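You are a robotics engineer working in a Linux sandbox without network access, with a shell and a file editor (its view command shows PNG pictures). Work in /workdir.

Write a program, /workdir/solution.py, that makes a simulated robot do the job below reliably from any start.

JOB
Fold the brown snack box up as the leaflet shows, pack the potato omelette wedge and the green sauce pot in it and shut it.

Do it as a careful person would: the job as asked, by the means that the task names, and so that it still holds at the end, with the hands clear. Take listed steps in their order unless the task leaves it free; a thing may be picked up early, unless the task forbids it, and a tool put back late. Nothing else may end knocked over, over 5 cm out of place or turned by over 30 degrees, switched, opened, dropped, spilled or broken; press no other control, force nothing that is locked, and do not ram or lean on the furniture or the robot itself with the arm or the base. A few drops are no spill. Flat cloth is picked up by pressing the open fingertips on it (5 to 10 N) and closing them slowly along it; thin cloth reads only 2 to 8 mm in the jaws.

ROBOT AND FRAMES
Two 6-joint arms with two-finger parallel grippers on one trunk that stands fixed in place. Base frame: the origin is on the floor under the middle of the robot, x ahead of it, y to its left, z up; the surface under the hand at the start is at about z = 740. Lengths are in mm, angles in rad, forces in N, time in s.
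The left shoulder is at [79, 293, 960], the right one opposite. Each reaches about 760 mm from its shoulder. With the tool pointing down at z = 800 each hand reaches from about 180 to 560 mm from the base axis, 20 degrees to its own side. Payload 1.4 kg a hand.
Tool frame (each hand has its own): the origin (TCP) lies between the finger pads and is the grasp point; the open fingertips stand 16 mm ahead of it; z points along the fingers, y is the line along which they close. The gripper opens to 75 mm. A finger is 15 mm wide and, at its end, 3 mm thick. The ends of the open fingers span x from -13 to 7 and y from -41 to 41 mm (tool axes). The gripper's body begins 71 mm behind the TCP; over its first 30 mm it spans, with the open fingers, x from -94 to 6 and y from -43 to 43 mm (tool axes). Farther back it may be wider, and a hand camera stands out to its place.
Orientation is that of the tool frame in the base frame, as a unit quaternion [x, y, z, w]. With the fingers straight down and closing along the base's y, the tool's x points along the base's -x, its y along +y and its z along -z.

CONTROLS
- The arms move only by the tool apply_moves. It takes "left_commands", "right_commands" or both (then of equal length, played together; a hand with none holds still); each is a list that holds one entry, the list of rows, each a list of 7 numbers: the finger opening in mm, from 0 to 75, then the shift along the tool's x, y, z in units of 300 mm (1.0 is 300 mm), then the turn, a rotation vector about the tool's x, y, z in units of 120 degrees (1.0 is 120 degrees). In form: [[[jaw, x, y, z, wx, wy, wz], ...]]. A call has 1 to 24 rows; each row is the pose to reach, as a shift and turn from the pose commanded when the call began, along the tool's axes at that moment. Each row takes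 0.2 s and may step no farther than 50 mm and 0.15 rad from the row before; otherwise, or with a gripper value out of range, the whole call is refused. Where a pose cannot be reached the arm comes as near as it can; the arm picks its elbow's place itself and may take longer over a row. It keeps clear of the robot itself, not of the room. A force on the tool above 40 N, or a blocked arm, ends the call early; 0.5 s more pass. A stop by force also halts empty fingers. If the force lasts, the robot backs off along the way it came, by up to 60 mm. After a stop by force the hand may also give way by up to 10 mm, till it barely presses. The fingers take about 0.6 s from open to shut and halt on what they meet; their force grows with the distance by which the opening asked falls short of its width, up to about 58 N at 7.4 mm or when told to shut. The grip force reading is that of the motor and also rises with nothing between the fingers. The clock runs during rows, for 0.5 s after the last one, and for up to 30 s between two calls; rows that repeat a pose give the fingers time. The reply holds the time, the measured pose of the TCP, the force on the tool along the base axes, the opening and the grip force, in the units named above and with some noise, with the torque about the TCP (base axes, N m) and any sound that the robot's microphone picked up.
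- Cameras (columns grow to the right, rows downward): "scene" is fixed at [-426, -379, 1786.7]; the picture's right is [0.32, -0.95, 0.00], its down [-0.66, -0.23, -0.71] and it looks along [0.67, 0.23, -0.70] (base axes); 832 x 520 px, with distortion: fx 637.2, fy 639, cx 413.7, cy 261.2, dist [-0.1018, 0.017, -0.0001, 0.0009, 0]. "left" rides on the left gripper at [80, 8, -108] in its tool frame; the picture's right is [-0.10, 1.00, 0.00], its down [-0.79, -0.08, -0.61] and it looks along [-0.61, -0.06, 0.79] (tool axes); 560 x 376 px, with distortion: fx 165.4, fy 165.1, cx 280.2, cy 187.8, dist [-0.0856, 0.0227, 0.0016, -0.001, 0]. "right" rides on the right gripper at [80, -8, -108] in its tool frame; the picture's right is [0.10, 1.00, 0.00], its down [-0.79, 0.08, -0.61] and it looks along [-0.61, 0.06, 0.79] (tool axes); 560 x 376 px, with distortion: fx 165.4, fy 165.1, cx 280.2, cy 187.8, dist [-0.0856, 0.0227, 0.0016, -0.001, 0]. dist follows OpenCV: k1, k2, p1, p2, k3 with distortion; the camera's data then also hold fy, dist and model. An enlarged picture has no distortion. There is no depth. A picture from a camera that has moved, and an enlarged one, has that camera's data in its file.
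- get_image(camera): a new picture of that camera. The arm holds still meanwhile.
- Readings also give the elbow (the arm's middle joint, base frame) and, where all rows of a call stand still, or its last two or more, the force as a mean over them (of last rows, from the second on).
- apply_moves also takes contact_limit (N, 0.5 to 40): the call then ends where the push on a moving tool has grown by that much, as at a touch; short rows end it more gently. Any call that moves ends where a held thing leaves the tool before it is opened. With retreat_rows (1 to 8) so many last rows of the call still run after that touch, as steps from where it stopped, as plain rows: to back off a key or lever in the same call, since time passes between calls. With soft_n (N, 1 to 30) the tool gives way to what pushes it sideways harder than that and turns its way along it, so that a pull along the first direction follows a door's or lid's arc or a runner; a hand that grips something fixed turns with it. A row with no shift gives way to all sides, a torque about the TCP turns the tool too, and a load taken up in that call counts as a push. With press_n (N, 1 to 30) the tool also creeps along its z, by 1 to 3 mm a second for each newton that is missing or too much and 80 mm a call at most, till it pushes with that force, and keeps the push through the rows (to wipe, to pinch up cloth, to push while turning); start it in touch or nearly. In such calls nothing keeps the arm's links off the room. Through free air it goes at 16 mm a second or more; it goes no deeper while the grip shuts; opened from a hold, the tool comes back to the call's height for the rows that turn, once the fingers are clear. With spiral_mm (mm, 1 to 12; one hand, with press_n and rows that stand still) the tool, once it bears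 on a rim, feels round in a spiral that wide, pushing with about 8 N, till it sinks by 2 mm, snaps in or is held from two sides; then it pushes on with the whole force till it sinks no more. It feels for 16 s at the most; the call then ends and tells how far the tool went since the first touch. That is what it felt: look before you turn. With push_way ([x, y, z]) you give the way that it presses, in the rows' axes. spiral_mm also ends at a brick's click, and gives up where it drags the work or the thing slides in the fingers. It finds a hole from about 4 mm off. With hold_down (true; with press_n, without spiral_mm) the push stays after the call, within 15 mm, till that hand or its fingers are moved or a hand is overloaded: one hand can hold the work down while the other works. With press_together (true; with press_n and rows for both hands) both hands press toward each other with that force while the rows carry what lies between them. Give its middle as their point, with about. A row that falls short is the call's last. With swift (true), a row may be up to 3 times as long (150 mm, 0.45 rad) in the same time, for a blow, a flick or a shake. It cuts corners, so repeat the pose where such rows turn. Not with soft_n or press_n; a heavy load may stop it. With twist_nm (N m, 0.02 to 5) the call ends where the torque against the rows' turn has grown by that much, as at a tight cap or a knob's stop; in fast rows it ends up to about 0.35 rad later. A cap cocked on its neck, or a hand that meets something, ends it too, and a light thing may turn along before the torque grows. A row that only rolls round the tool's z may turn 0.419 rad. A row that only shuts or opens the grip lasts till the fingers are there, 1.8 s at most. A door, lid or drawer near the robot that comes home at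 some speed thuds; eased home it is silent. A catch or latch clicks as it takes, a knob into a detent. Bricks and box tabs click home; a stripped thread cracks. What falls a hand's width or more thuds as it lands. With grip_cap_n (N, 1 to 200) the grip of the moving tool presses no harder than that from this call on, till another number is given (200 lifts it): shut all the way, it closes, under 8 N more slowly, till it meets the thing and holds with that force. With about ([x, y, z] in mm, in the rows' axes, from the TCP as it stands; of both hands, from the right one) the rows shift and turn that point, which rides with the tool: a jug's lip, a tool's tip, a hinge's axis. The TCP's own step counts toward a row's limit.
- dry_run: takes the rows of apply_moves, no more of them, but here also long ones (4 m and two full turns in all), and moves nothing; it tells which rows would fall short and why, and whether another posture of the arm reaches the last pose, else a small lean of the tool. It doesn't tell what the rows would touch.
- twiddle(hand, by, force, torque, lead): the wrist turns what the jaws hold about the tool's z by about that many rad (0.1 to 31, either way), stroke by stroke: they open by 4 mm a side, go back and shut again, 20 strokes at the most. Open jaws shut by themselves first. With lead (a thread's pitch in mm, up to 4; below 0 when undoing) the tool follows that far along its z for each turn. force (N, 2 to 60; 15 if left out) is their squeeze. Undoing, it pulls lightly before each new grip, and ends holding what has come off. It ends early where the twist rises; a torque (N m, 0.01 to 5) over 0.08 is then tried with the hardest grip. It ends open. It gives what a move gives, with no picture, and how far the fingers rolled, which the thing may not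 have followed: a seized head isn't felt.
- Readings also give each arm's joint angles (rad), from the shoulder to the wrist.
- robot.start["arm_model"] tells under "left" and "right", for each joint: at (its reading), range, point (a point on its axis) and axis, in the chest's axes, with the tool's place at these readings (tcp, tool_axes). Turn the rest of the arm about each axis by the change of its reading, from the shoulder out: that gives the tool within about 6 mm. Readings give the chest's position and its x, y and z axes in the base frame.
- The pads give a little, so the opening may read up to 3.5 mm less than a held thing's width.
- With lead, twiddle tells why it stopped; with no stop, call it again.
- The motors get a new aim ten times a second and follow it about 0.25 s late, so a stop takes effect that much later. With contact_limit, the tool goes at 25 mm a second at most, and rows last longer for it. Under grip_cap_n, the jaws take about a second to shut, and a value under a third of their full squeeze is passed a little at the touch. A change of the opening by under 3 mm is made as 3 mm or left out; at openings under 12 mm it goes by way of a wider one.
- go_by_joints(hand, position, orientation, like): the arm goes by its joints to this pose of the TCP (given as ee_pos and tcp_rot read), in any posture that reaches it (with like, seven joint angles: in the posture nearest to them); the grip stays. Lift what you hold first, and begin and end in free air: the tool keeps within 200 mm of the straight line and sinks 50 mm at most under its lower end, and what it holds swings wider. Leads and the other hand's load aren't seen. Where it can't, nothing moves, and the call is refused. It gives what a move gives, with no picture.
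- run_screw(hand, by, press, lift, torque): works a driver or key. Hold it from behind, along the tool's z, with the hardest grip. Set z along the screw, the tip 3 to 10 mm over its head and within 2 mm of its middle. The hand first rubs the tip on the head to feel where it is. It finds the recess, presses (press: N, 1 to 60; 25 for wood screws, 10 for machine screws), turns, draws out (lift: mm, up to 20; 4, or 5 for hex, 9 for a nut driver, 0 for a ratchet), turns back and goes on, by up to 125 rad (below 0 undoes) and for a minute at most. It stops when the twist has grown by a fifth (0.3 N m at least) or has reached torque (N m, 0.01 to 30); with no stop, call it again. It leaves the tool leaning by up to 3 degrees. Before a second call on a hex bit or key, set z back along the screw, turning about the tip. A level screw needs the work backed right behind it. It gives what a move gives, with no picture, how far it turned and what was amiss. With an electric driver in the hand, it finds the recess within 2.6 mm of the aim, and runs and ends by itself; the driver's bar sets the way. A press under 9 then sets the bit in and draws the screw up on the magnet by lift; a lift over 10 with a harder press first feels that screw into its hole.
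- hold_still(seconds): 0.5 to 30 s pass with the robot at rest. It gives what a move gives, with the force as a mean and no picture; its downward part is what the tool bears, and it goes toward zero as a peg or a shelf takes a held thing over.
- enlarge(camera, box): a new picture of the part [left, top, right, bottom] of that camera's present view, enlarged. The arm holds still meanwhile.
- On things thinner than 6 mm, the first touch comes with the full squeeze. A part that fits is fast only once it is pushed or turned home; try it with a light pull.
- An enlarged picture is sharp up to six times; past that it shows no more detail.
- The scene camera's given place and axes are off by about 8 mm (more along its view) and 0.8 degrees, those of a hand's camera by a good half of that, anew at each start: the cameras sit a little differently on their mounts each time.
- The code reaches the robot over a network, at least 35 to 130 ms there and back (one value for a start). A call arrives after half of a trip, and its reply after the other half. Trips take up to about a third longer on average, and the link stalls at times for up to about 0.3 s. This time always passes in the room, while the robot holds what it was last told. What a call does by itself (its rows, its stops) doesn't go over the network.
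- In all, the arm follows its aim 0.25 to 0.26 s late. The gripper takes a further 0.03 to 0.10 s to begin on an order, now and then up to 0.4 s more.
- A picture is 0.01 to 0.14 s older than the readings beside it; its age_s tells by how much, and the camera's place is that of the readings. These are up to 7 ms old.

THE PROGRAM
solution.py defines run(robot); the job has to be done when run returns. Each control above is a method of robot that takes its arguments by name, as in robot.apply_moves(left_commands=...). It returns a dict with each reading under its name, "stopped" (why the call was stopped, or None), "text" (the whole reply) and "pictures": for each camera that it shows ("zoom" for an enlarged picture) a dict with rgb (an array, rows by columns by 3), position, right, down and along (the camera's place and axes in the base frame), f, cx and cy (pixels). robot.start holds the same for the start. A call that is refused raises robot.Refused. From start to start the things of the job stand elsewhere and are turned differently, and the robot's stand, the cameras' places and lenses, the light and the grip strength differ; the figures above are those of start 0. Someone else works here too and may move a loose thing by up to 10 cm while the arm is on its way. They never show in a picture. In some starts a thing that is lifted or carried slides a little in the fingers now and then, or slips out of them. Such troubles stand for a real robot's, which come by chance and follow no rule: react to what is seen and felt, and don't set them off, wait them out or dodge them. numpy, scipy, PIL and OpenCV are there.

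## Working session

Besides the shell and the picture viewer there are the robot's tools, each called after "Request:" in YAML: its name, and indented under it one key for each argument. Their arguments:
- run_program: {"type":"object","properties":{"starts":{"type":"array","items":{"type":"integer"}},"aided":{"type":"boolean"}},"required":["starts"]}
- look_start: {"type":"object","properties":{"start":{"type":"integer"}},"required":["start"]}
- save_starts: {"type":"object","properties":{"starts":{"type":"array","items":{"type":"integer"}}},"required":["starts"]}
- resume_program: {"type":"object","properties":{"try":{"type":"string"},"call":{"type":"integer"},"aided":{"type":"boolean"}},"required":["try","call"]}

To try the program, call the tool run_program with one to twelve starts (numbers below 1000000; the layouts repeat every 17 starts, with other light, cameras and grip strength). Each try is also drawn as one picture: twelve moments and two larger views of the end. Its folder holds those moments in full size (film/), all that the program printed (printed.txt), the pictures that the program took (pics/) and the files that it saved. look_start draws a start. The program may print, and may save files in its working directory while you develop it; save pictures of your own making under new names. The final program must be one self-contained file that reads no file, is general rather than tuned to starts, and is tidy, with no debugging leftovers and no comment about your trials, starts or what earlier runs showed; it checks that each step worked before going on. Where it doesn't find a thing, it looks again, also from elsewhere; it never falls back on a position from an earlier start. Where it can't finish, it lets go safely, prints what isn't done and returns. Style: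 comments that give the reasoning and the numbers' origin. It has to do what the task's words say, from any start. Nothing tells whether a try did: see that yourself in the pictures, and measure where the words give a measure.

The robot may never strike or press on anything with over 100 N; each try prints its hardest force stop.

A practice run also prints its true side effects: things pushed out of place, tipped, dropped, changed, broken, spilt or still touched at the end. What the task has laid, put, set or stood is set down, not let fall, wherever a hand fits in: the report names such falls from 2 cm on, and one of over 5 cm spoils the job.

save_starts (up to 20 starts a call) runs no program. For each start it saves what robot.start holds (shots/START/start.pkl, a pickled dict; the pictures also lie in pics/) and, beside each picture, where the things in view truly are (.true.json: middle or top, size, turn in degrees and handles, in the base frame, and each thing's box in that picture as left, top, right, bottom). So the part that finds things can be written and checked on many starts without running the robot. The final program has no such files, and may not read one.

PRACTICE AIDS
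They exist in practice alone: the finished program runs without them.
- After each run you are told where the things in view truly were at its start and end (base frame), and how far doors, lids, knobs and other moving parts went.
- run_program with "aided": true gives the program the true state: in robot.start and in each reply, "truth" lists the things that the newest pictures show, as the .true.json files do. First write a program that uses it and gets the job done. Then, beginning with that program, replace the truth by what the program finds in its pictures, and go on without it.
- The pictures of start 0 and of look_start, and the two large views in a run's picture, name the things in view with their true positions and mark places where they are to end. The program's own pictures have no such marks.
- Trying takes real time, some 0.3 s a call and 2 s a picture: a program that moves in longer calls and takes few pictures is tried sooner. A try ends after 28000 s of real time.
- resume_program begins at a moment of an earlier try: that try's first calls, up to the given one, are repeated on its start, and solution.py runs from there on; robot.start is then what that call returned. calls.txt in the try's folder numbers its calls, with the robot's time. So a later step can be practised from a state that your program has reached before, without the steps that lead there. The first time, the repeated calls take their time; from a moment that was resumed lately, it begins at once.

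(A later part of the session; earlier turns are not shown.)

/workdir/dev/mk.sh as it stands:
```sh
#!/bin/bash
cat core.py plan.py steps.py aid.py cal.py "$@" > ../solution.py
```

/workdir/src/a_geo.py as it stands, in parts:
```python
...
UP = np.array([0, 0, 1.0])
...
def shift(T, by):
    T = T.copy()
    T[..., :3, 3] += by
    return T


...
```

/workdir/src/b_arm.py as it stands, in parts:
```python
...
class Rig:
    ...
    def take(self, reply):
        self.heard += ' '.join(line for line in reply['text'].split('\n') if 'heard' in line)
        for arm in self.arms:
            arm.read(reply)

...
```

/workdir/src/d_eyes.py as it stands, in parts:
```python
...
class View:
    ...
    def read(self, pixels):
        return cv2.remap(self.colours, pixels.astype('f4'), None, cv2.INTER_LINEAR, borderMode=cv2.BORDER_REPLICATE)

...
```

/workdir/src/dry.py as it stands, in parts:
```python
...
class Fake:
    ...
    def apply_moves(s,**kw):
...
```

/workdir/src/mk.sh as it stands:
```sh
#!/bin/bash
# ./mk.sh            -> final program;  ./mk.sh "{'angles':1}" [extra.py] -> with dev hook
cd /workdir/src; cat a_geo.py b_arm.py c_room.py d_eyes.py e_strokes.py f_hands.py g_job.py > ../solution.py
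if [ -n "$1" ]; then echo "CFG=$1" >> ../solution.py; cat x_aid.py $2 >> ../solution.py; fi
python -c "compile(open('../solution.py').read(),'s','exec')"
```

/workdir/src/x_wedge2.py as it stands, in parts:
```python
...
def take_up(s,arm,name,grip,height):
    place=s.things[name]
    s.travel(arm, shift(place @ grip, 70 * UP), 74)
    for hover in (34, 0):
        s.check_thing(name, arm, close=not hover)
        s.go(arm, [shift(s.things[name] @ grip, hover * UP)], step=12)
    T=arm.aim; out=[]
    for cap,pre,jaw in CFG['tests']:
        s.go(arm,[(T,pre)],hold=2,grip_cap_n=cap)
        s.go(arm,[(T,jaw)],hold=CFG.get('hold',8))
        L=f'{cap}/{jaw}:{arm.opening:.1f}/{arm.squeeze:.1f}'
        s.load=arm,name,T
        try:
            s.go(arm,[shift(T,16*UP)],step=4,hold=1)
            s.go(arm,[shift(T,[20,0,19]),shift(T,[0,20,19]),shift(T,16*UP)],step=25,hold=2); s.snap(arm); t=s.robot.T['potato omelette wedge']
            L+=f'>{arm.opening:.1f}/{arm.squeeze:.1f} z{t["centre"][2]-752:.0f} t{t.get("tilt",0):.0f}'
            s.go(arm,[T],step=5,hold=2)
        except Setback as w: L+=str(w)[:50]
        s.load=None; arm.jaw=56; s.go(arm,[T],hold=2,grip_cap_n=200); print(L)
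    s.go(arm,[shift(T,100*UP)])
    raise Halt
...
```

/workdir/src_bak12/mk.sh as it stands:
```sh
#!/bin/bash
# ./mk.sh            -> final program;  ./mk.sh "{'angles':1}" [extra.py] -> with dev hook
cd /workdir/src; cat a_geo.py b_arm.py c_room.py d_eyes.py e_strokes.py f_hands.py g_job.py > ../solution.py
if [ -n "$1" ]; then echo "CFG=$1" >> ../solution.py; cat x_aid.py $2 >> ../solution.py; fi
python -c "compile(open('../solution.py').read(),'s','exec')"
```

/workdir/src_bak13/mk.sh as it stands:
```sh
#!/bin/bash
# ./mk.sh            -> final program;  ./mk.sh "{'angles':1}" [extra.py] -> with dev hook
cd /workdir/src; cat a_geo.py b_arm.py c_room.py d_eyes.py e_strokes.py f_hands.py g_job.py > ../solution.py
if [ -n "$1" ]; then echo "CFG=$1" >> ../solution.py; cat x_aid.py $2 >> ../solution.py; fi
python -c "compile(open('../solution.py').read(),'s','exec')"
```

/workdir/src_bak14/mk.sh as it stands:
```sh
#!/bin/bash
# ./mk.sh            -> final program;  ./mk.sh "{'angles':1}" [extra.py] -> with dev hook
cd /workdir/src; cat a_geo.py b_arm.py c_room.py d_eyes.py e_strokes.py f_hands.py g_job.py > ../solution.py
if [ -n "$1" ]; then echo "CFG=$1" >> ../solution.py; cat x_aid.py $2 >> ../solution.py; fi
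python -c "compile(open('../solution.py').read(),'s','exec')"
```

View /workdir/v.png

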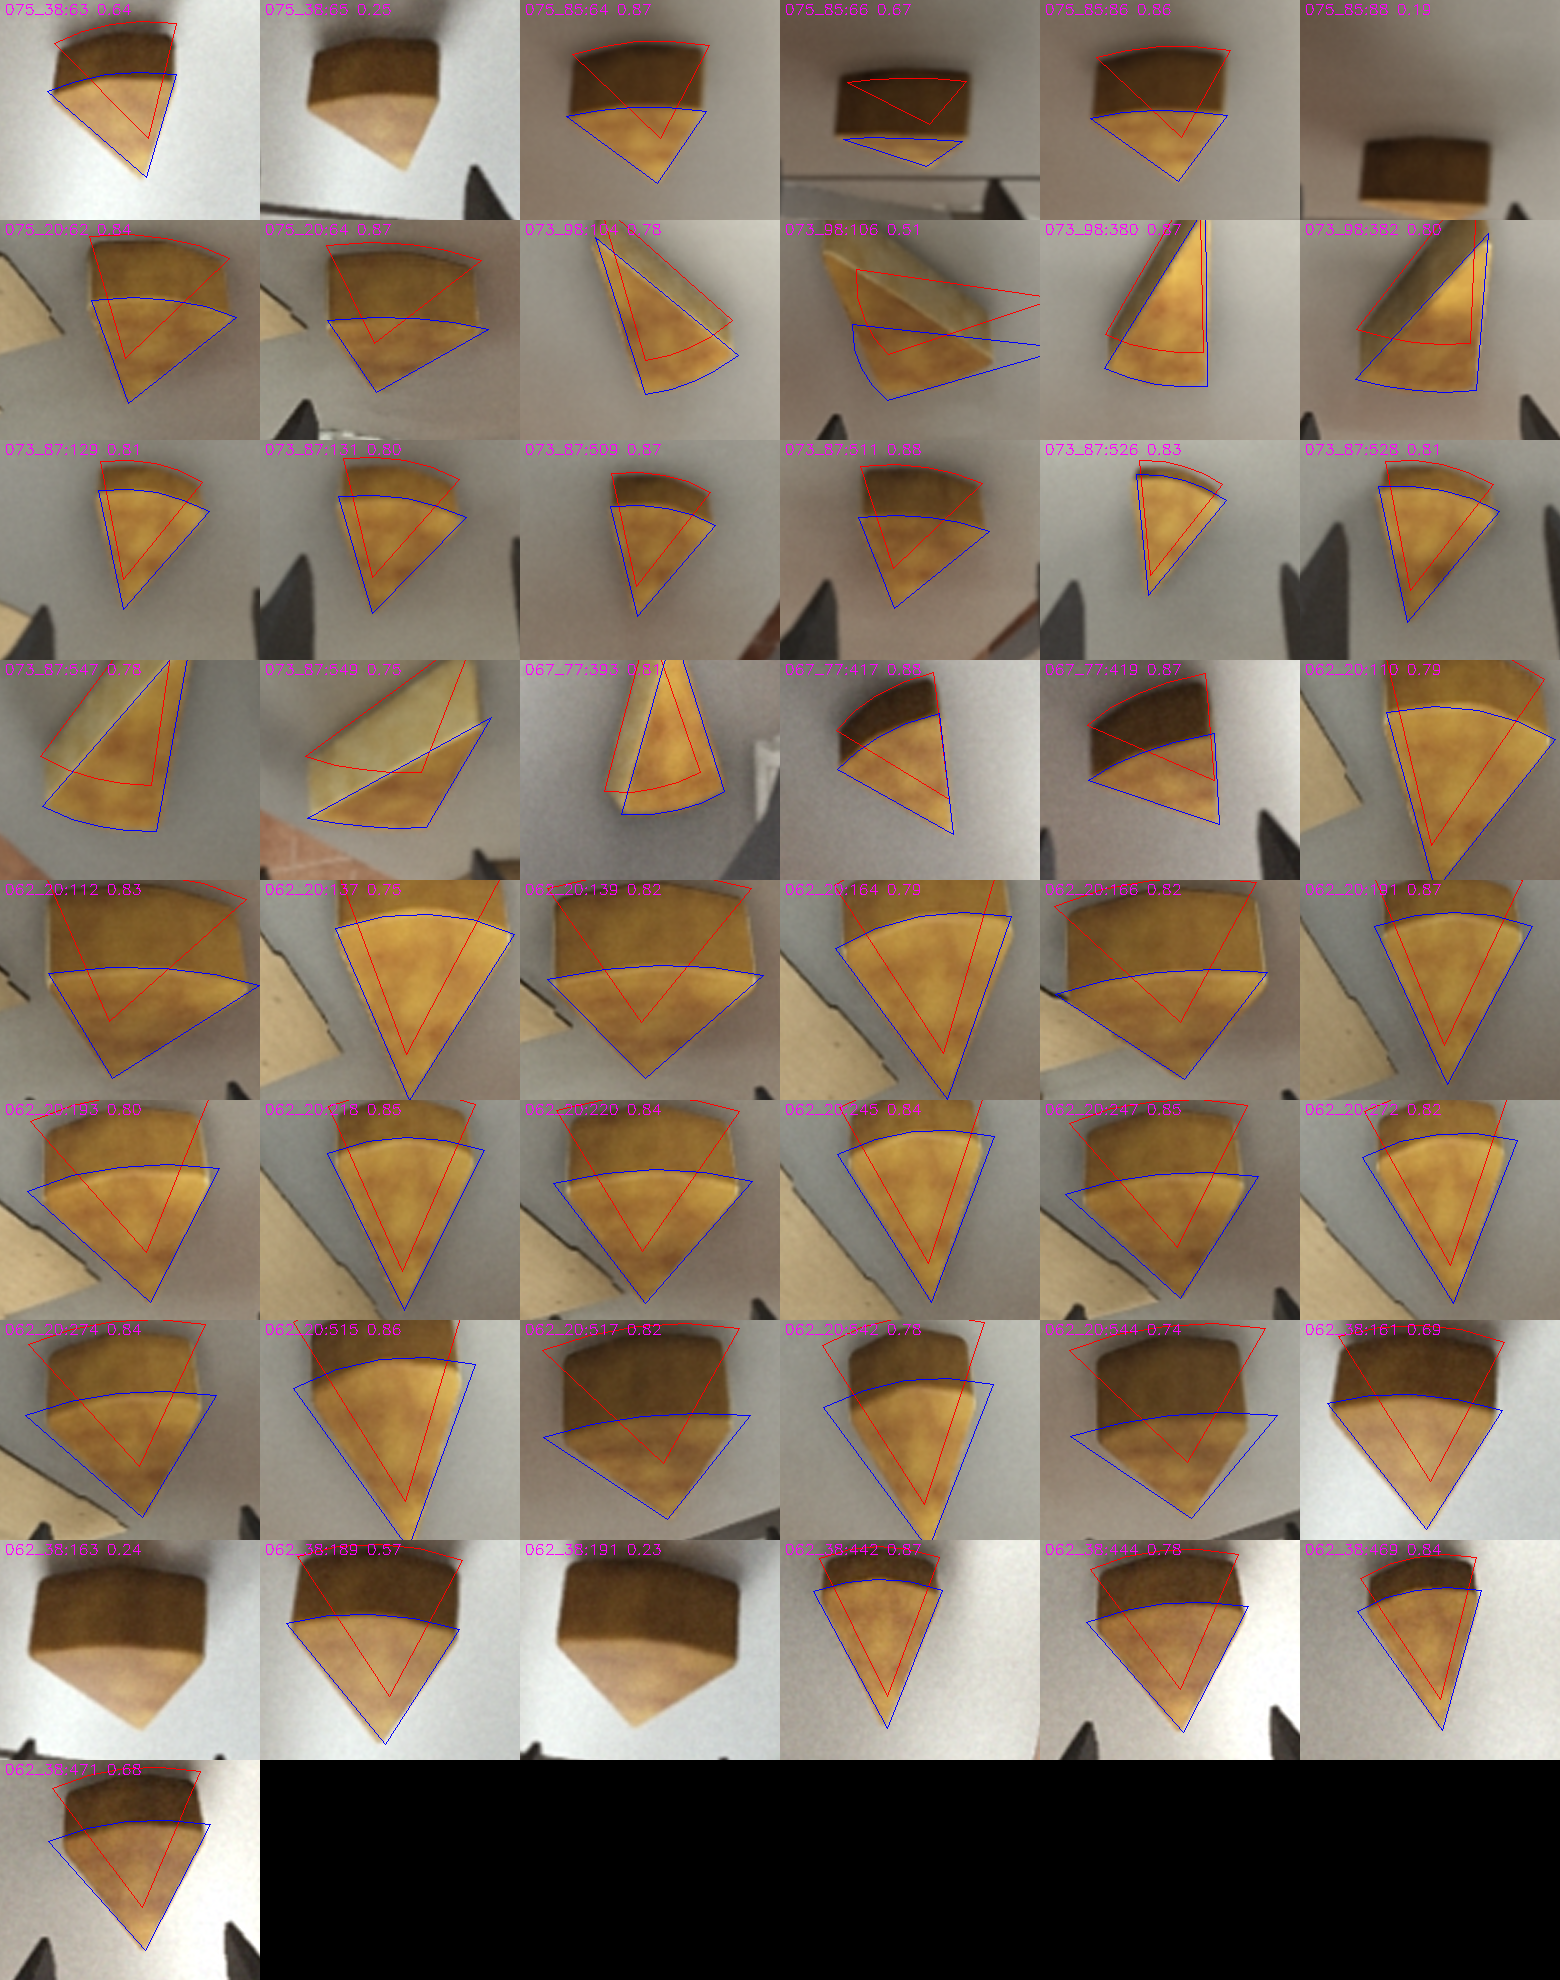

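```bash
cd /workdir; cat > solution.py <<'E'
import numpy as np
def run(robot):
    def go(L,R=None,move=0,**k):
        R=R or L
        f=lambda J:[[[float(j),0,0,move*((i+1)%2)/300,0,0,0] for i,j in enumerate(J)]]
        t0=go.t; o=robot.apply_moves(left_commands=f(L),right_commands=f(R),**k); go.t=o['time']
        return f"{o['left_opening']:.1f}/{o['left_gripper_force']:.1f},{o['right_opening']:.1f}/{o['right_gripper_force']:.1f}({go.t-t0:.1f}s)"
    go.t=0
    print('steps')
    for s in (1,1.4,1.7,2.4,3.1,3.6,4,4.6,5.2,6.1,7,8,10):
        go([70]); a=go([50]*2); print(s,a,'->',go([50-s]),go([50-s]*3))
    print('ramp')
    go([70]); go([50]*2); print(*[f'{j:.1f}:'+go([j]) for j in np.arange(49.5,42,-.5)])
    for cap in (1,2,4):
        go([60]*2,grip_cap_n=200); print('cap',cap,go([0],move=1,grip_cap_n=cap),*[go([0],move=(-1)**k) for k in range(1,6)])
    for tg in (47,46,45,44,43):
        go([70],grip_cap_n=200); go([56]*2); print('cap2 to',tg,go([tg],grip_cap_n=2),go([tg]*3))
E
```

```text
(no output)
```

Request:
run_program:
  starts: [38]
  aided: true

```text
start 38: the program ran to its end; ended at 114 s after 110 calls; force stops 0; side effects: none; picture: runs/076_start38/film.png
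truly, at the start (base frame, mm): brown snack box middle [399.0, -251.0, 741.0], turned 132.0 degrees; potato omelette wedge middle [595.0, -5.0, 752.0], turned -109.0 degrees; brown snack box inside top [398.0, -251.0, 742.0], turned 132.0 degrees; green sauce pot middle [416.0, 73.0, 752.0], turned 107.0 degrees; brown snack box lid flap middle [200.0, -429.0, 741.0], turned to 0.0 degrees (shut 90.0, open 0.0); brown snack box lid middle [263.0, -372.0, 741.0], turned to -0.0 degrees (shut 90.0, open 0.0); brown snack box back wall middle [330.0, -313.0, 741.0], turned to -0.0 degrees (shut 90.0, open 0.0); brown snack box left side wall middle [474.0, -334.0, 741.0], turned to -0.0 degrees (shut 90.0, open 0.0); leaflet middle [626.0, -415.0, 873.0], turned -136.0 degrees
truly, at the end (base frame, mm): brown snack box middle [399.0, -251.0, 741.0], turned 132.0 degrees; potato omelette wedge middle [595.0, -5.0, 752.0], turned -109.0 degrees; brown snack box inside top [398.0, -251.0, 742.0], turned 132.0 degrees; green sauce pot middle [416.0, 73.0, 752.0], turned 107.0 degrees; brown snack box lid flap middle [200.0, -429.0, 741.0], turned to 0.0 degrees (shut 90.0, open 0.0); brown snack box lid middle [263.0, -372.0, 741.0], turned to -0.0 degrees (shut 90.0, open 0.0); brown snack box back wall middle [330.0, -313.0, 741.0], turned to -0.0 degrees (shut 90.0, open 0.0); brown snack box left side wall middle [474.0, -334.0, 741.0], turned to -0.0 degrees (shut 90.0, open 0.0); leaflet middle [626.0, -415.0, 873.0], turned -136.0 degrees
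truly, parts that move: brown snack box lid flap turns from 90 (shut) to 0 (open) degrees: 0 at the start, 0 to 0 on the way, 0 at the end; brown snack box lid turns from 90 (shut) to 0 (open) degrees: -0 at the start, -0 to -0 on the way, -0 at the end; brown snack box back wall turns from 90 (shut) to 0 (open) degrees: -0 at the start, -0 to -0 on the way, -0 at the end; brown snack box left side wall turns from 90 (shut) to 0 (open) degrees: -0 at the start, -0 to -0 on the way, -0 at the end
steps
1 49.9/0.1,49.9/0.1(1.1s) -> 49.9/0.2,49.9/0.1(0.8s) 49.9/0.0,49.9/0.1(1.2s)
1.4 49.9/0.0,49.9/0.1(1.2s) -> 49.9/0.1,49.9/0.0(0.7s) 49.9/0.1,49.9/0.1(1.2s)
1.7 49.9/0.0,49.9/0.1(1.1s) -> 49.9/0.0,49.9/0.0(0.8s) 49.9/0.0,49.9/0.1(1.2s)
2.4 49.9/0.0,49.9/0.0(1.2s) -> 47.0/0.0,47.0/0.1(1.3s) 47.0/0.0,47.0/0.1(1.1s)
3.1 49.9/0.1,49.9/0.1(1.2s) -> 47.0/0.0,47.0/0.0(1.3s) 47.0/0.0,47.0/0.0(1.1s)
3.6 49.9/0.0,49.9/0.0(1.2s) -> 46.1/0.0,46.1/0.1(1.3s) 46.1/0.1,46.1/0.1(1.1s)
4 49.9/0.1,49.9/0.1(1.2s) -> 46.1/0.0,46.1/0.0(0.8s) 46.1/0.0,46.1/0.1(1.1s)
4.6 49.9/0.1,49.9/0.0(1.2s) -> 45.1/0.0,45.1/0.2(1.0s) 45.1/0.0,45.1/0.1(1.1s)
5.2 49.9/0.1,49.9/0.1(1.2s) -> 45.1/0.0,45.1/0.2(1.0s) 45.1/0.0,45.1/0.1(1.2s)
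6.1 49.9/0.1,49.9/0.0(1.2s) -> 43.9/0.0,43.9/0.2(1.0s) 43.9/0.0,43.9/0.0(1.1s)
7 49.9/0.1,49.9/0.2(1.2s) -> 43.0/0.1,43.0/0.1(1.0s) 43.0/0.0,43.0/0.2(1.2s)
8 49.9/0.1,49.9/0.0(1.2s) -> 42.0/0.0,42.0/0.0(1.0s) 42.0/0.0,42.0/0.0(1.1s)
10 49.9/0.1,49.9/0.1(1.2s) -> 40.1/0.0,40.1/0.1(1.0s) 40.1/0.1,40.1/0.0(1.2s)
ramp
49.5:49.9/0.2,49.9/0.0(0.8s) 49.0:49.9/0.0,49.9/0.1(0.7s) 48.5:49.9/0.0,49.9/0.0(0.8s) 48.0:47.0/0.1,47.0/0.1(0.8s) 47.5:47.0/0.0,47.0/0.1(0.8s) 47.0:47.0/0.1,47.0/0.0(0.7s) 46.5:47.0/0.0,47.0/0.2(0.8s) 46.0:47.0/0.1,47.0/0.1(0.8s) 45.5:47.0/0.1,47.0/0.1(0.8s) 45.0:43.9/0.2,43.9/0.1(1.3s) 44.5:43.9/0.1,43.9/0.0(0.7s) 44.0:43.9/0.0,43.9/0.0(0.8s) 43.5:43.9/0.0,43.9/0.0(0.8s) 43.0:43.9/0.0,43.9/0.0(0.8s) 42.5:43.9/0.0,43.9/0.1(0.7s)
cap 1 44.2/0.1,44.2/0.1(1.3s) 33.1/0.2,33.1/0.0(0.8s) 21.1/0.2,21.1/0.1(0.8s) 7.9/0.0,7.9/0.1(0.7s) 0.0/0.0,0.0/0.1(0.8s) 0.0/0.0,0.0/0.0(0.8s)
cap 2 41.8/0.1,41.8/0.1(1.3s) 30.7/0.0,30.7/0.0(0.8s) 20.6/0.0,20.4/0.0(0.8s) 7.2/0.1,7.0/0.0(0.8s) 0.0/0.1,0.0/0.1(0.7s) 0.0/0.0,0.0/0.0(0.8s)
cap 4 43.9/0.0,43.7/0.1(1.3s) 31.9/0.1,31.7/0.1(0.7s) 19.9/0.0,19.7/0.0(0.8s) 5.8/0.1,5.3/0.2(0.8s) 0.0/14.6,0.0/19.2(0.8s) 0.0/14.4,0.0/18.7(0.8s)
cap2 to 47 46.8/0.1,46.3/0.0(1.2s) 46.8/0.1,46.3/0.1(1.2s)
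cap2 to 46 45.6/0.2,46.3/0.2(1.2s) 45.6/0.1,46.3/0.2(1.2s)
cap2 to 45 43.7/0.1,43.2/0.1(1.4s) 43.7/0.1,43.2/0.1(1.2s)
cap2 to 44 42.7/0.0,44.4/0.0(1.4s) 42.7/0.1,44.4/0.1(1.2s)
cap2 to 43 40.8/0.1,43.4/0.1(1.4s) 43.7/0.1,43.4/0.1(1.7s)
```

```bash
cd /workdir/src
python - <<'E'
s=open('x_wedge2.py').read()
a=s.index("    for cap,pre,jaw in CFG"); b=s.index("    s.go(arm,[shift(T,100*UP)])")
s=s[:a]+'''    s.go(arm,[(T,53)],hold=3,grip_cap_n=200); w=47.5; F=open('grips.txt','w'); hand=arm.name+'_commands'
    def jaw(j,n=1,**k): s.take(s.robot.apply_moves(**{hand:[[[float(j),0,0,0,0,0,0]]*n]},**k))
    for k in range(200):
        m=k%4+1 if k<180 else 0
        pre=w+[9.5+k%3,1.3,3.3,9,1.3][m]
        if pre-arm.opening<2.6: jaw(pre+4,grip_cap_n=200)
        jaw(pre,2,grip_cap_n=200); p=arm.opening
        tg=[0,p-2.2,p-4.55,w-1.2,p-3][m]
        jaw(tg,4 if m else 8,**({} if m else {'grip_cap_n':2}))
        print(k,m,round(w,1),p,round(tg,1),arm.opening,arm.squeeze,int('left the tool' in str(s.robot.last['stopped'])),file=F,flush=True)
        w=arm.opening+arm.squeeze/2.3 if arm.squeeze>.7 else min(w-.7,arm.opening+.3)
        if w<34: break
    arm.jaw=60; s.go(arm,[T],hold=2,grip_cap_n=200)
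'''+s[b:]
open('x_wedge4.py','w').write(s)
E
./mk.sh "{}" x_wedge4.py
```

```text
(no output)
```

Request:
run_program:
  starts: [20,98,87,38,54,64]
  aided: true

```text
start 20: the program ran to its end; ended at 338 s after 252 calls; force stops 0; side effects: sb tortilla broken; picture: runs/077_start20/film.png
truly, at the start (base frame, mm): brown snack box middle [331.0, -57.0, 741.0], turned 120.0 degrees; potato omelette wedge middle [563.0, -10.0, 752.0], turned 91.0 degrees; brown snack box inside top [330.0, -58.0, 742.0], turned 120.0 degrees; green sauce pot middle [393.0, 93.0, 754.0], turned 102.0 degrees; brown snack box left side wall middle [386.0, -155.0, 741.0], turned to -0.0 degrees (shut 90.0, open 0.0); brown snack box left ear middle [463.0, -110.0, 741.0], turned to -0.0 degrees (shut 90.0, open 0.0); brown snack box back wall middle [250.0, -103.0, 741.0], turned to -0.0 degrees (shut 90.0, open 0.0); brown snack box front wall middle [412.0, -11.0, 741.0], turned to -0.0 degrees (shut 90.0, open 0.0); brown snack box right ear middle [353.0, 84.0, 741.0], turned to -0.0 degrees (shut 90.0, open 0.0); brown snack box right side wall middle [276.0, 40.0, 741.0], turned to -0.0 degrees (shut 90.0, open 0.0); brown snack box wall top middle [441.0, 5.0, 741.0], turned to 0.0 degrees (shut 90.0, open 0.0); brown snack box lid middle [172.0, -147.0, 741.0], turned to 0.0 degrees (shut 90.0, open 0.0); brown snack box inner wall middle [470.0, 21.0, 741.0], turned to 0.0 degrees (shut 90.0, open 0.0); brown snack box lid flap middle [98.0, -189.0, 741.0], turned to 0.0 degrees (shut 90.0, open 0.0); leaflet middle [472.0, -460.0, 873.0], turned -135.0 degrees
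truly, at the end (base frame, mm): brown snack box middle [331.0, -57.0, 741.0], turned 120.0 degrees; potato omelette wedge middle [565.0, -17.0, 752.0], turned 73.0 degrees; brown snack box inside top [330.0, -58.0, 742.0], turned 120.0 degrees; green sauce pot middle [393.0, 93.0, 754.0], turned 102.0 degrees; brown snack box inner wall middle [470.0, 21.0, 741.0], turned to 0.0 degrees (shut 90.0, open 0.0); brown snack box wall top middle [441.0, 5.0, 741.0], turned to 0.0 degrees (shut 90.0, open 0.0); brown snack box front wall middle [412.0, -11.0, 741.0], turned to -0.0 degrees (shut 90.0, open 0.0); brown snack box left ear middle [463.0, -110.0, 741.0], turned to -0.0 degrees (shut 90.0, open 0.0); brown snack box right ear middle [353.0, 84.0, 741.0], turned to -0.0 degrees (shut 90.0, open 0.0); brown snack box left side wall middle [386.0, -155.0, 741.0], turned to -0.0 degrees (shut 90.0, open 0.0); brown snack box right side wall middle [276.0, 40.0, 741.0], turned to -0.0 degrees (shut 90.0, open 0.0); leaflet middle [472.0, -460.0, 873.0], turned -135.0 degrees; brown snack box back wall middle [250.0, -103.0, 741.0], turned to -0.0 degrees (shut 90.0, open 0.0); brown snack box lid middle [172.0, -147.0, 741.0], turned to 0.0 degrees (shut 90.0, open 0.0); brown snack box lid flap middle [98.0, -189.0, 741.0], turned to 0.0 degrees (shut 90.0, open 0.0)
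truly, parts that move: brown snack box left side wall turns from 90 (shut) to 0 (open) degrees: -0 at the start, -0 to -0 on the way, -0 at the end; brown snack box left ear turns from 90 (shut) to 0 (open) degrees: -0 at the start, -0 to -0 on the way, -0 at the end; brown snack box back wall turns from 90 (shut) to 0 (open) degrees: -0 at the start, -0 to -0 on the way, -0 at the end; brown snack box front wall turns from 90 (shut) to 0 (open) degrees: -0 at the start, -0 to -0 on the way, -0 at the end; brown snack box right ear turns from 90 (shut) to 0 (open) degrees: -0 at the start, -0 to -0 on the way, -0 at the end; brown snack box right side wall turns from 90 (shut) to 0 (open) degrees: -0 at the start, -0 to -0 on the way, -0 at the end; brown snack box wall top turns from 90 (shut) to 0 (open) degrees: 0 at the start, 0 to 0 on the way, 0 at the end; brown snack box lid turns from 90 (shut) to 0 (open) degrees: 0 at the start, 0 to 0 on the way, 0 at the end
t338 n252

start 98: the program ran to its end; ended at 303 s after 207 calls; force stops 0; side effects: sb tortilla broken; picture: runs/077_start98/film.png
truly, at the start (base frame, mm): brown snack box middle [340.0, -86.0, 741.0], turned 136.0 degrees; potato omelette wedge middle [528.0, 88.0, 752.0], turned 19.0 degrees; brown snack box inside top [339.0, -87.0, 742.0], turned 136.0 degrees; green sauce pot middle [706.0, 96.0, 752.0], turned 118.0 degrees; brown snack box right ear middle [322.0, 55.0, 741.0], turned to -0.0 degrees (shut 90.0, open 0.0); brown snack box inner wall middle [451.0, 28.0, 741.0], turned to -0.0 degrees (shut 90.0, open 0.0); brown snack box wall top middle [428.0, 4.0, 741.0], turned to -0.0 degrees (shut 90.0, open 0.0); brown snack box back wall middle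 [274.0, -153.0, 741.0], turned to -0.0 degrees (shut 90.0, open 0.0); brown snack box front wall middle [405.0, -20.0, 741.0], turned to -0.0 degrees (shut 90.0, open 0.0); brown snack box right side wall middle [259.0, -8.0, 741.0], turned to -0.0 degrees (shut 90.0, open 0.0); brown snack box lid middle [212.0, -217.0, 741.0], turned to -0.0 degrees (shut 90.0, open 0.0); brown snack box left side wall middle [420.0, -165.0, 741.0], turned to -0.0 degrees (shut 90.0, open 0.0); brown snack box lid flap middle [152.0, -278.0, 741.0], turned to 0.0 degrees (shut 90.0, open 0.0); brown snack box left ear middle [482.0, -101.0, 741.0], turned to -0.0 degrees (shut 90.0, open 0.0)
truly, at the end (base frame, mm): brown snack box middle [340.0, -86.0, 741.0], turned 136.0 degrees; potato omelette wedge middle [527.0, 89.0, 752.0], turned 19.0 degrees; brown snack box inside top [339.0, -87.0, 742.0], turned 136.0 degrees; green sauce pot middle [706.0, 96.0, 752.0], turned 118.0 degrees; brown snack box inner wall middle [451.0, 28.0, 741.0], turned to -0.0 degrees (shut 90.0, open 0.0); brown snack box wall top middle [428.0, 4.0, 741.0], turned to -0.0 degrees (shut 90.0, open 0.0); brown snack box front wall middle [405.0, -20.0, 741.0], turned to -0.0 degrees (shut 90.0, open 0.0); brown snack box left ear middle [482.0, -101.0, 741.0], turned to -0.0 degrees (shut 90.0, open 0.0); brown snack box right ear middle [322.0, 55.0, 741.0], turned to -0.0 degrees (shut 90.0, open 0.0); brown snack box left side wall middle [420.0, -165.0, 741.0], turned to -0.0 degrees (shut 90.0, open 0.0); leaflet middle [439.0, -477.0, 873.0], turned -156.0 degrees; brown snack box right side wall middle [259.0, -8.0, 741.0], turned to -0.0 degrees (shut 90.0, open 0.0); brown snack box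 lid middle [212.0, -217.0, 741.0], turned to -0.0 degrees (shut 90.0, open 0.0); brown snack box back wall middle [274.0, -153.0, 741.0], turned to -0.0 degrees (shut 90.0, open 0.0); brown snack box lid flap middle [152.0, -278.0, 741.0], turned to 0.0 degrees (shut 90.0, open 0.0)
truly, parts that move: brown snack box right ear turns from 90 (shut) to 0 (open) degrees: -0 at the start, -0 to -0 on the way, -0 at the end; brown snack box inner wall turns from 90 (shut) to 0 (open) degrees: -0 at the start, -0 to -0 on the way, -0 at the end; brown snack box wall top turns from 90 (shut) to 0 (open) degrees: -0 at the start, -0 to -0 on the way, -0 at the end; brown snack box back wall turns from 90 (shut) to 0 (open) degrees: -0 at the start, -0 to -0 on the way, -0 at the end; brown snack box front wall turns from 90 (shut) to 0 (open) degrees: -0 at the start, -0 to -0 on the way, -0 at the end; brown snack box right side wall turns from 90 (shut) to 0 (open) degrees: -0 at the start, -0 to -0 on the way, -0 at the end; brown snack box lid turns from 90 (shut) to 0 (open) degrees: -0 at the start, -0 to -0 on the way, -0 at the end; brown snack box left side wall turns from 90 (shut) to 0 (open) degrees: -0 at the start, -0 to -0 on the way, -0 at the end
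t303 n207

start 87: the program ran to its end; ended at 592 s after 481 calls; force stops 0; side effects: sb tortilla broken; picture: runs/077_start87/film.png
truly, at the start (base frame, mm): brown snack box middle [471.0, -155.0, 741.0], turned -172.0 degrees; potato omelette wedge middle [572.0, 141.0, 752.0], turned 125.0 degrees; brown snack box inside top [471.0, -156.0, 742.0], turned -172.0 degrees; green sauce pot middle [442.0, 67.0, 752.0], turned 43.0 degrees; brown snack box right side wall middle [360.0, -170.0, 741.0], turned to -0.0 degrees (shut 90.0, open 0.0); brown snack box right ear middle [348.0, -82.0, 741.0], turned to -0.0 degrees (shut 90.0, open 0.0); brown snack box back wall middle [484.0, -247.0, 741.0], turned to -0.0 degrees (shut 90.0, open 0.0); brown snack box front wall middle [458.0, -62.0, 741.0], turned to -0.0 degrees (shut 90.0, open 0.0); brown snack box wall top middle [454.0, -29.0, 741.0], turned to -0.0 degrees (shut 90.0, open 0.0); brown snack box lid middle [496.0, -336.0, 741.0], turned to -0.0 degrees (shut 90.0, open 0.0); brown snack box inner wall middle [449.0, 3.0, 741.0], turned to -0.0 degrees (shut 90.0, open 0.0); brown snack box left side wall middle [582.0, -139.0, 741.0], turned to -0.0 degrees (shut 90.0, open 0.0); brown snack box left ear middle [569.0, -51.0, 741.0], turned to -0.0 degrees (shut 90.0, open 0.0); raw quail middle [471.0, 728.0, 771.0], turned -87.0 degrees; brown snack box lid flap middle [507.0, -420.0, 741.0], turned to 0.0 degrees (shut 90.0, open 0.0); wooden spit handle middle [580.0, 720.0, 753.0], turned -90.0 degrees
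truly, at the end (base frame, mm): brown snack box middle [471.0, -155.0, 741.0], turned -172.0 degrees; potato omelette wedge middle [572.0, 139.0, 752.0], turned 120.0 degrees; brown snack box inside top [471.0, -156.0, 742.0], turned -172.0 degrees; green sauce pot middle [442.0, 67.0, 752.0], turned 43.0 degrees; brown snack box inner wall middle [449.0, 3.0, 741.0], turned to -0.0 degrees (shut 90.0, open 0.0); brown snack box left ear middle [569.0, -51.0, 741.0], turned to -0.0 degrees (shut 90.0, open 0.0); brown snack box wall top middle [454.0, -29.0, 741.0], turned to -0.0 degrees (shut 90.0, open 0.0); brown snack box front wall middle [458.0, -62.0, 741.0], turned to -0.0 degrees (shut 90.0, open 0.0); brown snack box left side wall middle [582.0, -139.0, 741.0], turned to -0.0 degrees (shut 90.0, open 0.0); brown snack box right ear middle [348.0, -82.0, 741.0], turned to -0.0 degrees (shut 90.0, open 0.0); brown snack box right side wall middle [360.0, -170.0, 741.0], turned to -0.0 degrees (shut 90.0, open 0.0); brown snack box back wall middle [484.0, -247.0, 741.0], turned to -0.0 degrees (shut 90.0, open 0.0); brown snack box lid middle [496.0, -336.0, 741.0], turned to -0.0 degrees (shut 90.0, open 0.0); brown snack box lid flap middle [507.0, -420.0, 741.0], turned to 0.0 degrees (shut 90.0, open 0.0)
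truly, parts that move: brown snack box right side wall turns from 90 (shut) to 0 (open) degrees: -0 at the start, -0 to -0 on the way, -0 at the end; brown snack box right ear turns from 90 (shut) to 0 (open) degrees: -0 at the start, -0 to -0 on the way, -0 at the end; brown snack box back wall turns from 90 (shut) to 0 (open) degrees: -0 at the start, -0 to -0 on the way, -0 at the end; brown snack box front wall turns from 90 (shut) to 0 (open) degrees: -0 at the start, -0 to -0 on the way, -0 at the end; brown snack box wall top turns from 90 (shut) to 0 (open) degrees: -0 at the start, -0 to -0 on the way, -0 at the end; brown snack box lid turns from 90 (shut) to 0 (open) degrees: -0 at the start, -0 to -0 on the way, -0 at the end; brown snack box inner wall turns from 90 (shut) to 0 (open) degrees: -0 at the start, -0 to -0 on the way, -0 at the end; brown snack box left side wall turns from 90 (shut) to 0 (open) degrees: -0 at the start, -0 to -0 on the way, -0 at the end
t592 n481

start 38: the program ran to its end; ended at 183 s after 124 calls; force stops 0; side effects: sb tortilla broken; picture: runs/077_start38/film.png
truly, at the start (base frame, mm): brown snack box middle [399.0, -251.0, 741.0], turned 132.0 degrees; potato omelette wedge middle [595.0, -5.0, 752.0], turned -109.0 degrees; brown snack box inside top [398.0, -251.0, 742.0], turned 132.0 degrees; green sauce pot middle [416.0, 73.0, 752.0], turned 107.0 degrees; brown snack box lid flap middle [200.0, -429.0, 741.0], turned to 0.0 degrees (shut 90.0, open 0.0); brown snack box lid middle [263.0, -372.0, 741.0], turned to -0.0 degrees (shut 90.0, open 0.0); brown snack box back wall middle [330.0, -313.0, 741.0], turned to -0.0 degrees (shut 90.0, open 0.0); brown snack box left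 side wall middle [474.0, -334.0, 741.0], turned to -0.0 degrees (shut 90.0, open 0.0); leaflet middle [626.0, -415.0, 873.0], turned -136.0 degrees
truly, at the end (base frame, mm): brown snack box middle [399.0, -251.0, 741.0], turned 132.0 degrees; potato omelette wedge middle [597.0, -6.0, 752.0], turned -109.0 degrees; brown snack box inside top [398.0, -251.0, 742.0], turned 132.0 degrees; green sauce pot middle [416.0, 73.0, 752.0], turned 107.0 degrees; brown snack box inner wall middle [518.0, -144.0, 741.0], turned to -0.0 degrees (shut 90.0, open 0.0); brown snack box wall top middle [494.0, -166.0, 741.0], turned to -0.0 degrees (shut 90.0, open 0.0); brown snack box front wall middle [469.0, -188.0, 741.0], turned to -0.0 degrees (shut 90.0, open 0.0); brown snack box right ear middle [391.0, -108.0, 741.0], turned to -0.0 degrees (shut 90.0, open 0.0); brown snack box left ear middle [540.0, -275.0, 741.0], turned to -0.0 degrees (shut 90.0, open 0.0); brown snack box right side wall middle [325.0, -167.0, 741.0], turned to -0.0 degrees (shut 90.0, open 0.0); brown snack box left side wall middle [474.0, -334.0, 741.0], turned to -0.0 degrees (shut 90.0, open 0.0); leaflet middle [626.0, -415.0, 873.0], turned -136.0 degrees; brown snack box back wall middle [330.0, -313.0, 741.0], turned to -0.0 degrees (shut 90.0, open 0.0)
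truly, parts that move: brown snack box lid flap turns from 90 (shut) to 0 (open) degrees: 0 at the start, 0 to 0 on the way, 0 at the end; brown snack box lid turns from 90 (shut) to 0 (open) degrees: -0 at the start, -0 to -0 on the way, -0 at the end; brown snack box back wall turns from 90 (shut) to 0 (open) degrees: -0 at the start, -0 to -0 on the way, -0 at the end; brown snack box left side wall turns from 90 (shut) to 0 (open) degrees: -0 at the start, -0 to -0 on the way, -0 at the end; brown snack box right side wall turns from 90 (shut) to 0 (open) degrees: -0 at the start, -0 to -0 on the way, -0 at the end; brown snack box front wall turns from 90 (shut) to 0 (open) degrees: -0 at the start, -0 to -0 on the way, -0 at the end; brown snack box right ear turns from 90 (shut) to 0 (open) degrees: -0 at the start, -0 to -0 on the way, -0 at the end; brown snack box wall top turns from 90 (shut) to 0 (open) degrees: -0 at the start, -0 to -0 on the way, -0 at the end
t183 n124

start 54: the program ran to its end; ended at 721 s after 525 calls; force stops 0; side effects: sb tortilla broken; picture: runs/077_start54/film.png
truly, at the start (base frame, mm): brown snack box middle [331.0, -57.0, 741.0], turned 120.0 degrees; potato omelette wedge middle [563.0, -10.0, 752.0], turned 91.0 degrees; brown snack box inside top [330.0, -58.0, 742.0], turned 120.0 degrees; green sauce pot middle [393.0, 93.0, 754.0], turned 102.0 degrees; brown snack box back wall middle [250.0, -103.0, 741.0], turned to -0.0 degrees (shut 90.0, open 0.0); brown snack box left side wall middle [386.0, -155.0, 741.0], turned to -0.0 degrees (shut 90.0, open 0.0); brown snack box right ear middle [353.0, 84.0, 741.0], turned to -0.0 degrees (shut 90.0, open 0.0); brown snack box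 lid middle [172.0, -147.0, 741.0], turned to 0.0 degrees (shut 90.0, open 0.0); brown snack box right side wall middle [276.0, 40.0, 741.0], turned to -0.0 degrees (shut 90.0, open 0.0); brown snack box front wall middle [412.0, -11.0, 741.0], turned to -0.0 degrees (shut 90.0, open 0.0); brown snack box left ear middle [464.0, -110.0, 741.0], turned to -0.0 degrees (shut 90.0, open 0.0); brown snack box wall top middle [441.0, 5.0, 741.0], turned to 0.0 degrees (shut 90.0, open 0.0); brown snack box inner wall middle [470.0, 22.0, 741.0], turned to 0.0 degrees (shut 90.0, open 0.0); brown snack box lid flap middle [98.0, -189.0, 741.0], turned to 0.0 degrees (shut 90.0, open 0.0); leaflet middle [473.0, -460.0, 873.0], turned -135.0 degrees
truly, at the end (base frame, mm): brown snack box middle [331.0, -57.0, 741.0], turned 120.0 degrees; potato omelette wedge middle [569.0, -12.0, 752.0], turned 93.0 degrees; brown snack box inside top [330.0, -58.0, 742.0], turned 120.0 degrees; green sauce pot middle [393.0, 93.0, 754.0], turned 102.0 degrees; brown snack box inner wall middle [470.0, 22.0, 741.0], turned to 0.0 degrees (shut 90.0, open 0.0); brown snack box wall top middle [441.0, 5.0, 741.0], turned to 0.0 degrees (shut 90.0, open 0.0); brown snack box front wall middle [412.0, -11.0, 741.0], turned to -0.0 degrees (shut 90.0, open 0.0); brown snack box left ear middle [464.0, -110.0, 741.0], turned to -0.0 degrees (shut 90.0, open 0.0); brown snack box right ear middle [353.0, 84.0, 741.0], turned to -0.0 degrees (shut 90.0, open 0.0); brown snack box left side wall middle [386.0, -155.0, 741.0], turned to -0.0 degrees (shut 90.0, open 0.0); brown snack box right side wall middle [276.0, 40.0, 741.0], turned to -0.0 degrees (shut 90.0, open 0.0); leaflet middle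 [473.0, -460.0, 873.0], turned -135.0 degrees; brown snack box back wall middle [250.0, -103.0, 741.0], turned to -0.0 degrees (shut 90.0, open 0.0); brown snack box lid middle [172.0, -147.0, 741.0], turned to 0.0 degrees (shut 90.0, open 0.0); brown snack box lid flap middle [98.0, -189.0, 741.0], turned to 0.0 degrees (shut 90.0, open 0.0)
truly, parts that move: brown snack box back wall turns from 90 (shut) to 0 (open) degrees: -0 at the start, -0 to -0 on the way, -0 at the end; brown snack box left side wall turns from 90 (shut) to 0 (open) degrees: -0 at the start, -0 to -0 on the way, -0 at the end; brown snack box right ear turns from 90 (shut) to 0 (open) degrees: -0 at the start, -0 to -0 on the way, -0 at the end; brown snack box lid turns from 90 (shut) to 0 (open) degrees: 0 at the start, 0 to 0 on the way, 0 at the end; brown snack box right side wall turns from 90 (shut) to 0 (open) degrees: -0 at the start, -0 to -0 on the way, -0 at the end; brown snack box front wall turns from 90 (shut) to 0 (open) degrees: -0 at the start, -0 to -0 on the way, -0 at the end; brown snack box left ear turns from 90 (shut) to 0 (open) degrees: -0 at the start, -0 to -0 on the way, -0 at the end; brown snack box wall top turns from 90 (shut) to 0 (open) degrees: 0 at the start, 0 to 0 on the way, 0 at the end
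t721 n525

start 64: the program ran to its end; ended at 344 s after 239 calls; force stops 0; side effects: sb tortilla broken; picture: runs/077_start64/film.png
truly, at the start (base frame, mm): brown snack box middle [340.0, -86.0, 741.0], turned 136.0 degrees; potato omelette wedge middle [528.0, 88.0, 752.0], turned 19.0 degrees; brown snack box inside top [339.0, -87.0, 742.0], turned 136.0 degrees; green sauce pot middle [706.0, 96.0, 752.0], turned 118.0 degrees; brown snack box back wall middle [274.0, -153.0, 741.0], turned to -0.0 degrees (shut 90.0, open 0.0); brown snack box lid middle [212.0, -217.0, 741.0], turned to -0.0 degrees (shut 90.0, open 0.0); brown snack box left side wall middle [420.0, -165.0, 741.0], turned to -0.0 degrees (shut 90.0, open 0.0); brown snack box right side wall middle [259.0, -8.0, 741.0], turned to -0.0 degrees (shut 90.0, open 0.0); brown snack box front wall middle [405.0, -20.0, 741.0], turned to -0.0 degrees (shut 90.0, open 0.0); brown snack box left ear middle [482.0, -101.0, 741.0], turned to -0.0 degrees (shut 90.0, open 0.0); brown snack box lid flap middle [152.0, -278.0, 741.0], turned to 0.0 degrees (shut 90.0, open 0.0); brown snack box wall top middle [428.0, 4.0, 741.0], turned to -0.0 degrees (shut 90.0, open 0.0); brown snack box right ear middle [322.0, 55.0, 741.0], turned to -0.0 degrees (shut 90.0, open 0.0); brown snack box inner wall middle [451.0, 28.0, 741.0], turned to -0.0 degrees (shut 90.0, open 0.0); leaflet middle [439.0, -477.0, 873.0], turned -156.0 degrees
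truly, at the end (base frame, mm): brown snack box middle [340.0, -86.0, 741.0], turned 136.0 degrees; potato omelette wedge middle [526.0, 89.0, 752.0], turned 18.0 degrees; brown snack box inside top [339.0, -87.0, 742.0], turned 136.0 degrees; green sauce pot middle [706.0, 96.0, 752.0], turned 118.0 degrees; brown snack box inner wall middle [451.0, 28.0, 741.0], turned to -0.0 degrees (shut 90.0, open 0.0); brown snack box wall top middle [428.0, 4.0, 741.0], turned to -0.0 degrees (shut 90.0, open 0.0); brown snack box front wall middle [405.0, -20.0, 741.0], turned to -0.0 degrees (shut 90.0, open 0.0); brown snack box left ear middle [482.0, -101.0, 741.0], turned to -0.0 degrees (shut 90.0, open 0.0); brown snack box right ear middle [322.0, 55.0, 741.0], turned to -0.0 degrees (shut 90.0, open 0.0); brown snack box left side wall middle [420.0, -165.0, 741.0], turned to -0.0 degrees (shut 90.0, open 0.0); leaflet middle [439.0, -477.0, 873.0], turned -156.0 degrees; brown snack box right side wall middle [259.0, -8.0, 741.0], turned to -0.0 degrees (shut 90.0, open 0.0); brown snack box lid middle [212.0, -217.0, 741.0], turned to -0.0 degrees (shut 90.0, open 0.0); brown snack box back wall middle [274.0, -153.0, 741.0], turned to -0.0 degrees (shut 90.0, open 0.0); brown snack box lid flap middle [152.0, -278.0, 741.0], turned to 0.0 degrees (shut 90.0, open 0.0)
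truly, parts that move: brown snack box back wall turns from 90 (shut) to 0 (open) degrees: -0 at the start, -0 to -0 on the way, -0 at the end; brown snack box lid turns from 90 (shut) to 0 (open) degrees: -0 at the start, -0 to -0 on the way, -0 at the end; brown snack box left side wall turns from 90 (shut) to 0 (open) degrees: -0 at the start, -0 to -0 on the way, -0 at the end; brown snack box right side wall turns from 90 (shut) to 0 (open) degrees: -0 at the start, -0 to -0 on the way, -0 at the end; brown snack box front wall turns from 90 (shut) to 0 (open) degrees: -0 at the start, -0 to -0 on the way, -0 at the end; brown snack box left ear turns from 90 (shut) to 0 (open) degrees: -0 at the start, -0 to -0 on the way, -0 at the end; brown snack box lid flap turns from 90 (shut) to 0 (open) degrees: 0 at the start, 0 to 0 on the way, 0 at the end; brown snack box wall top turns from 90 (shut) to 0 (open) degrees: -0 at the start, -0 to -0 on the way, -0 at the end
t344 n239
```

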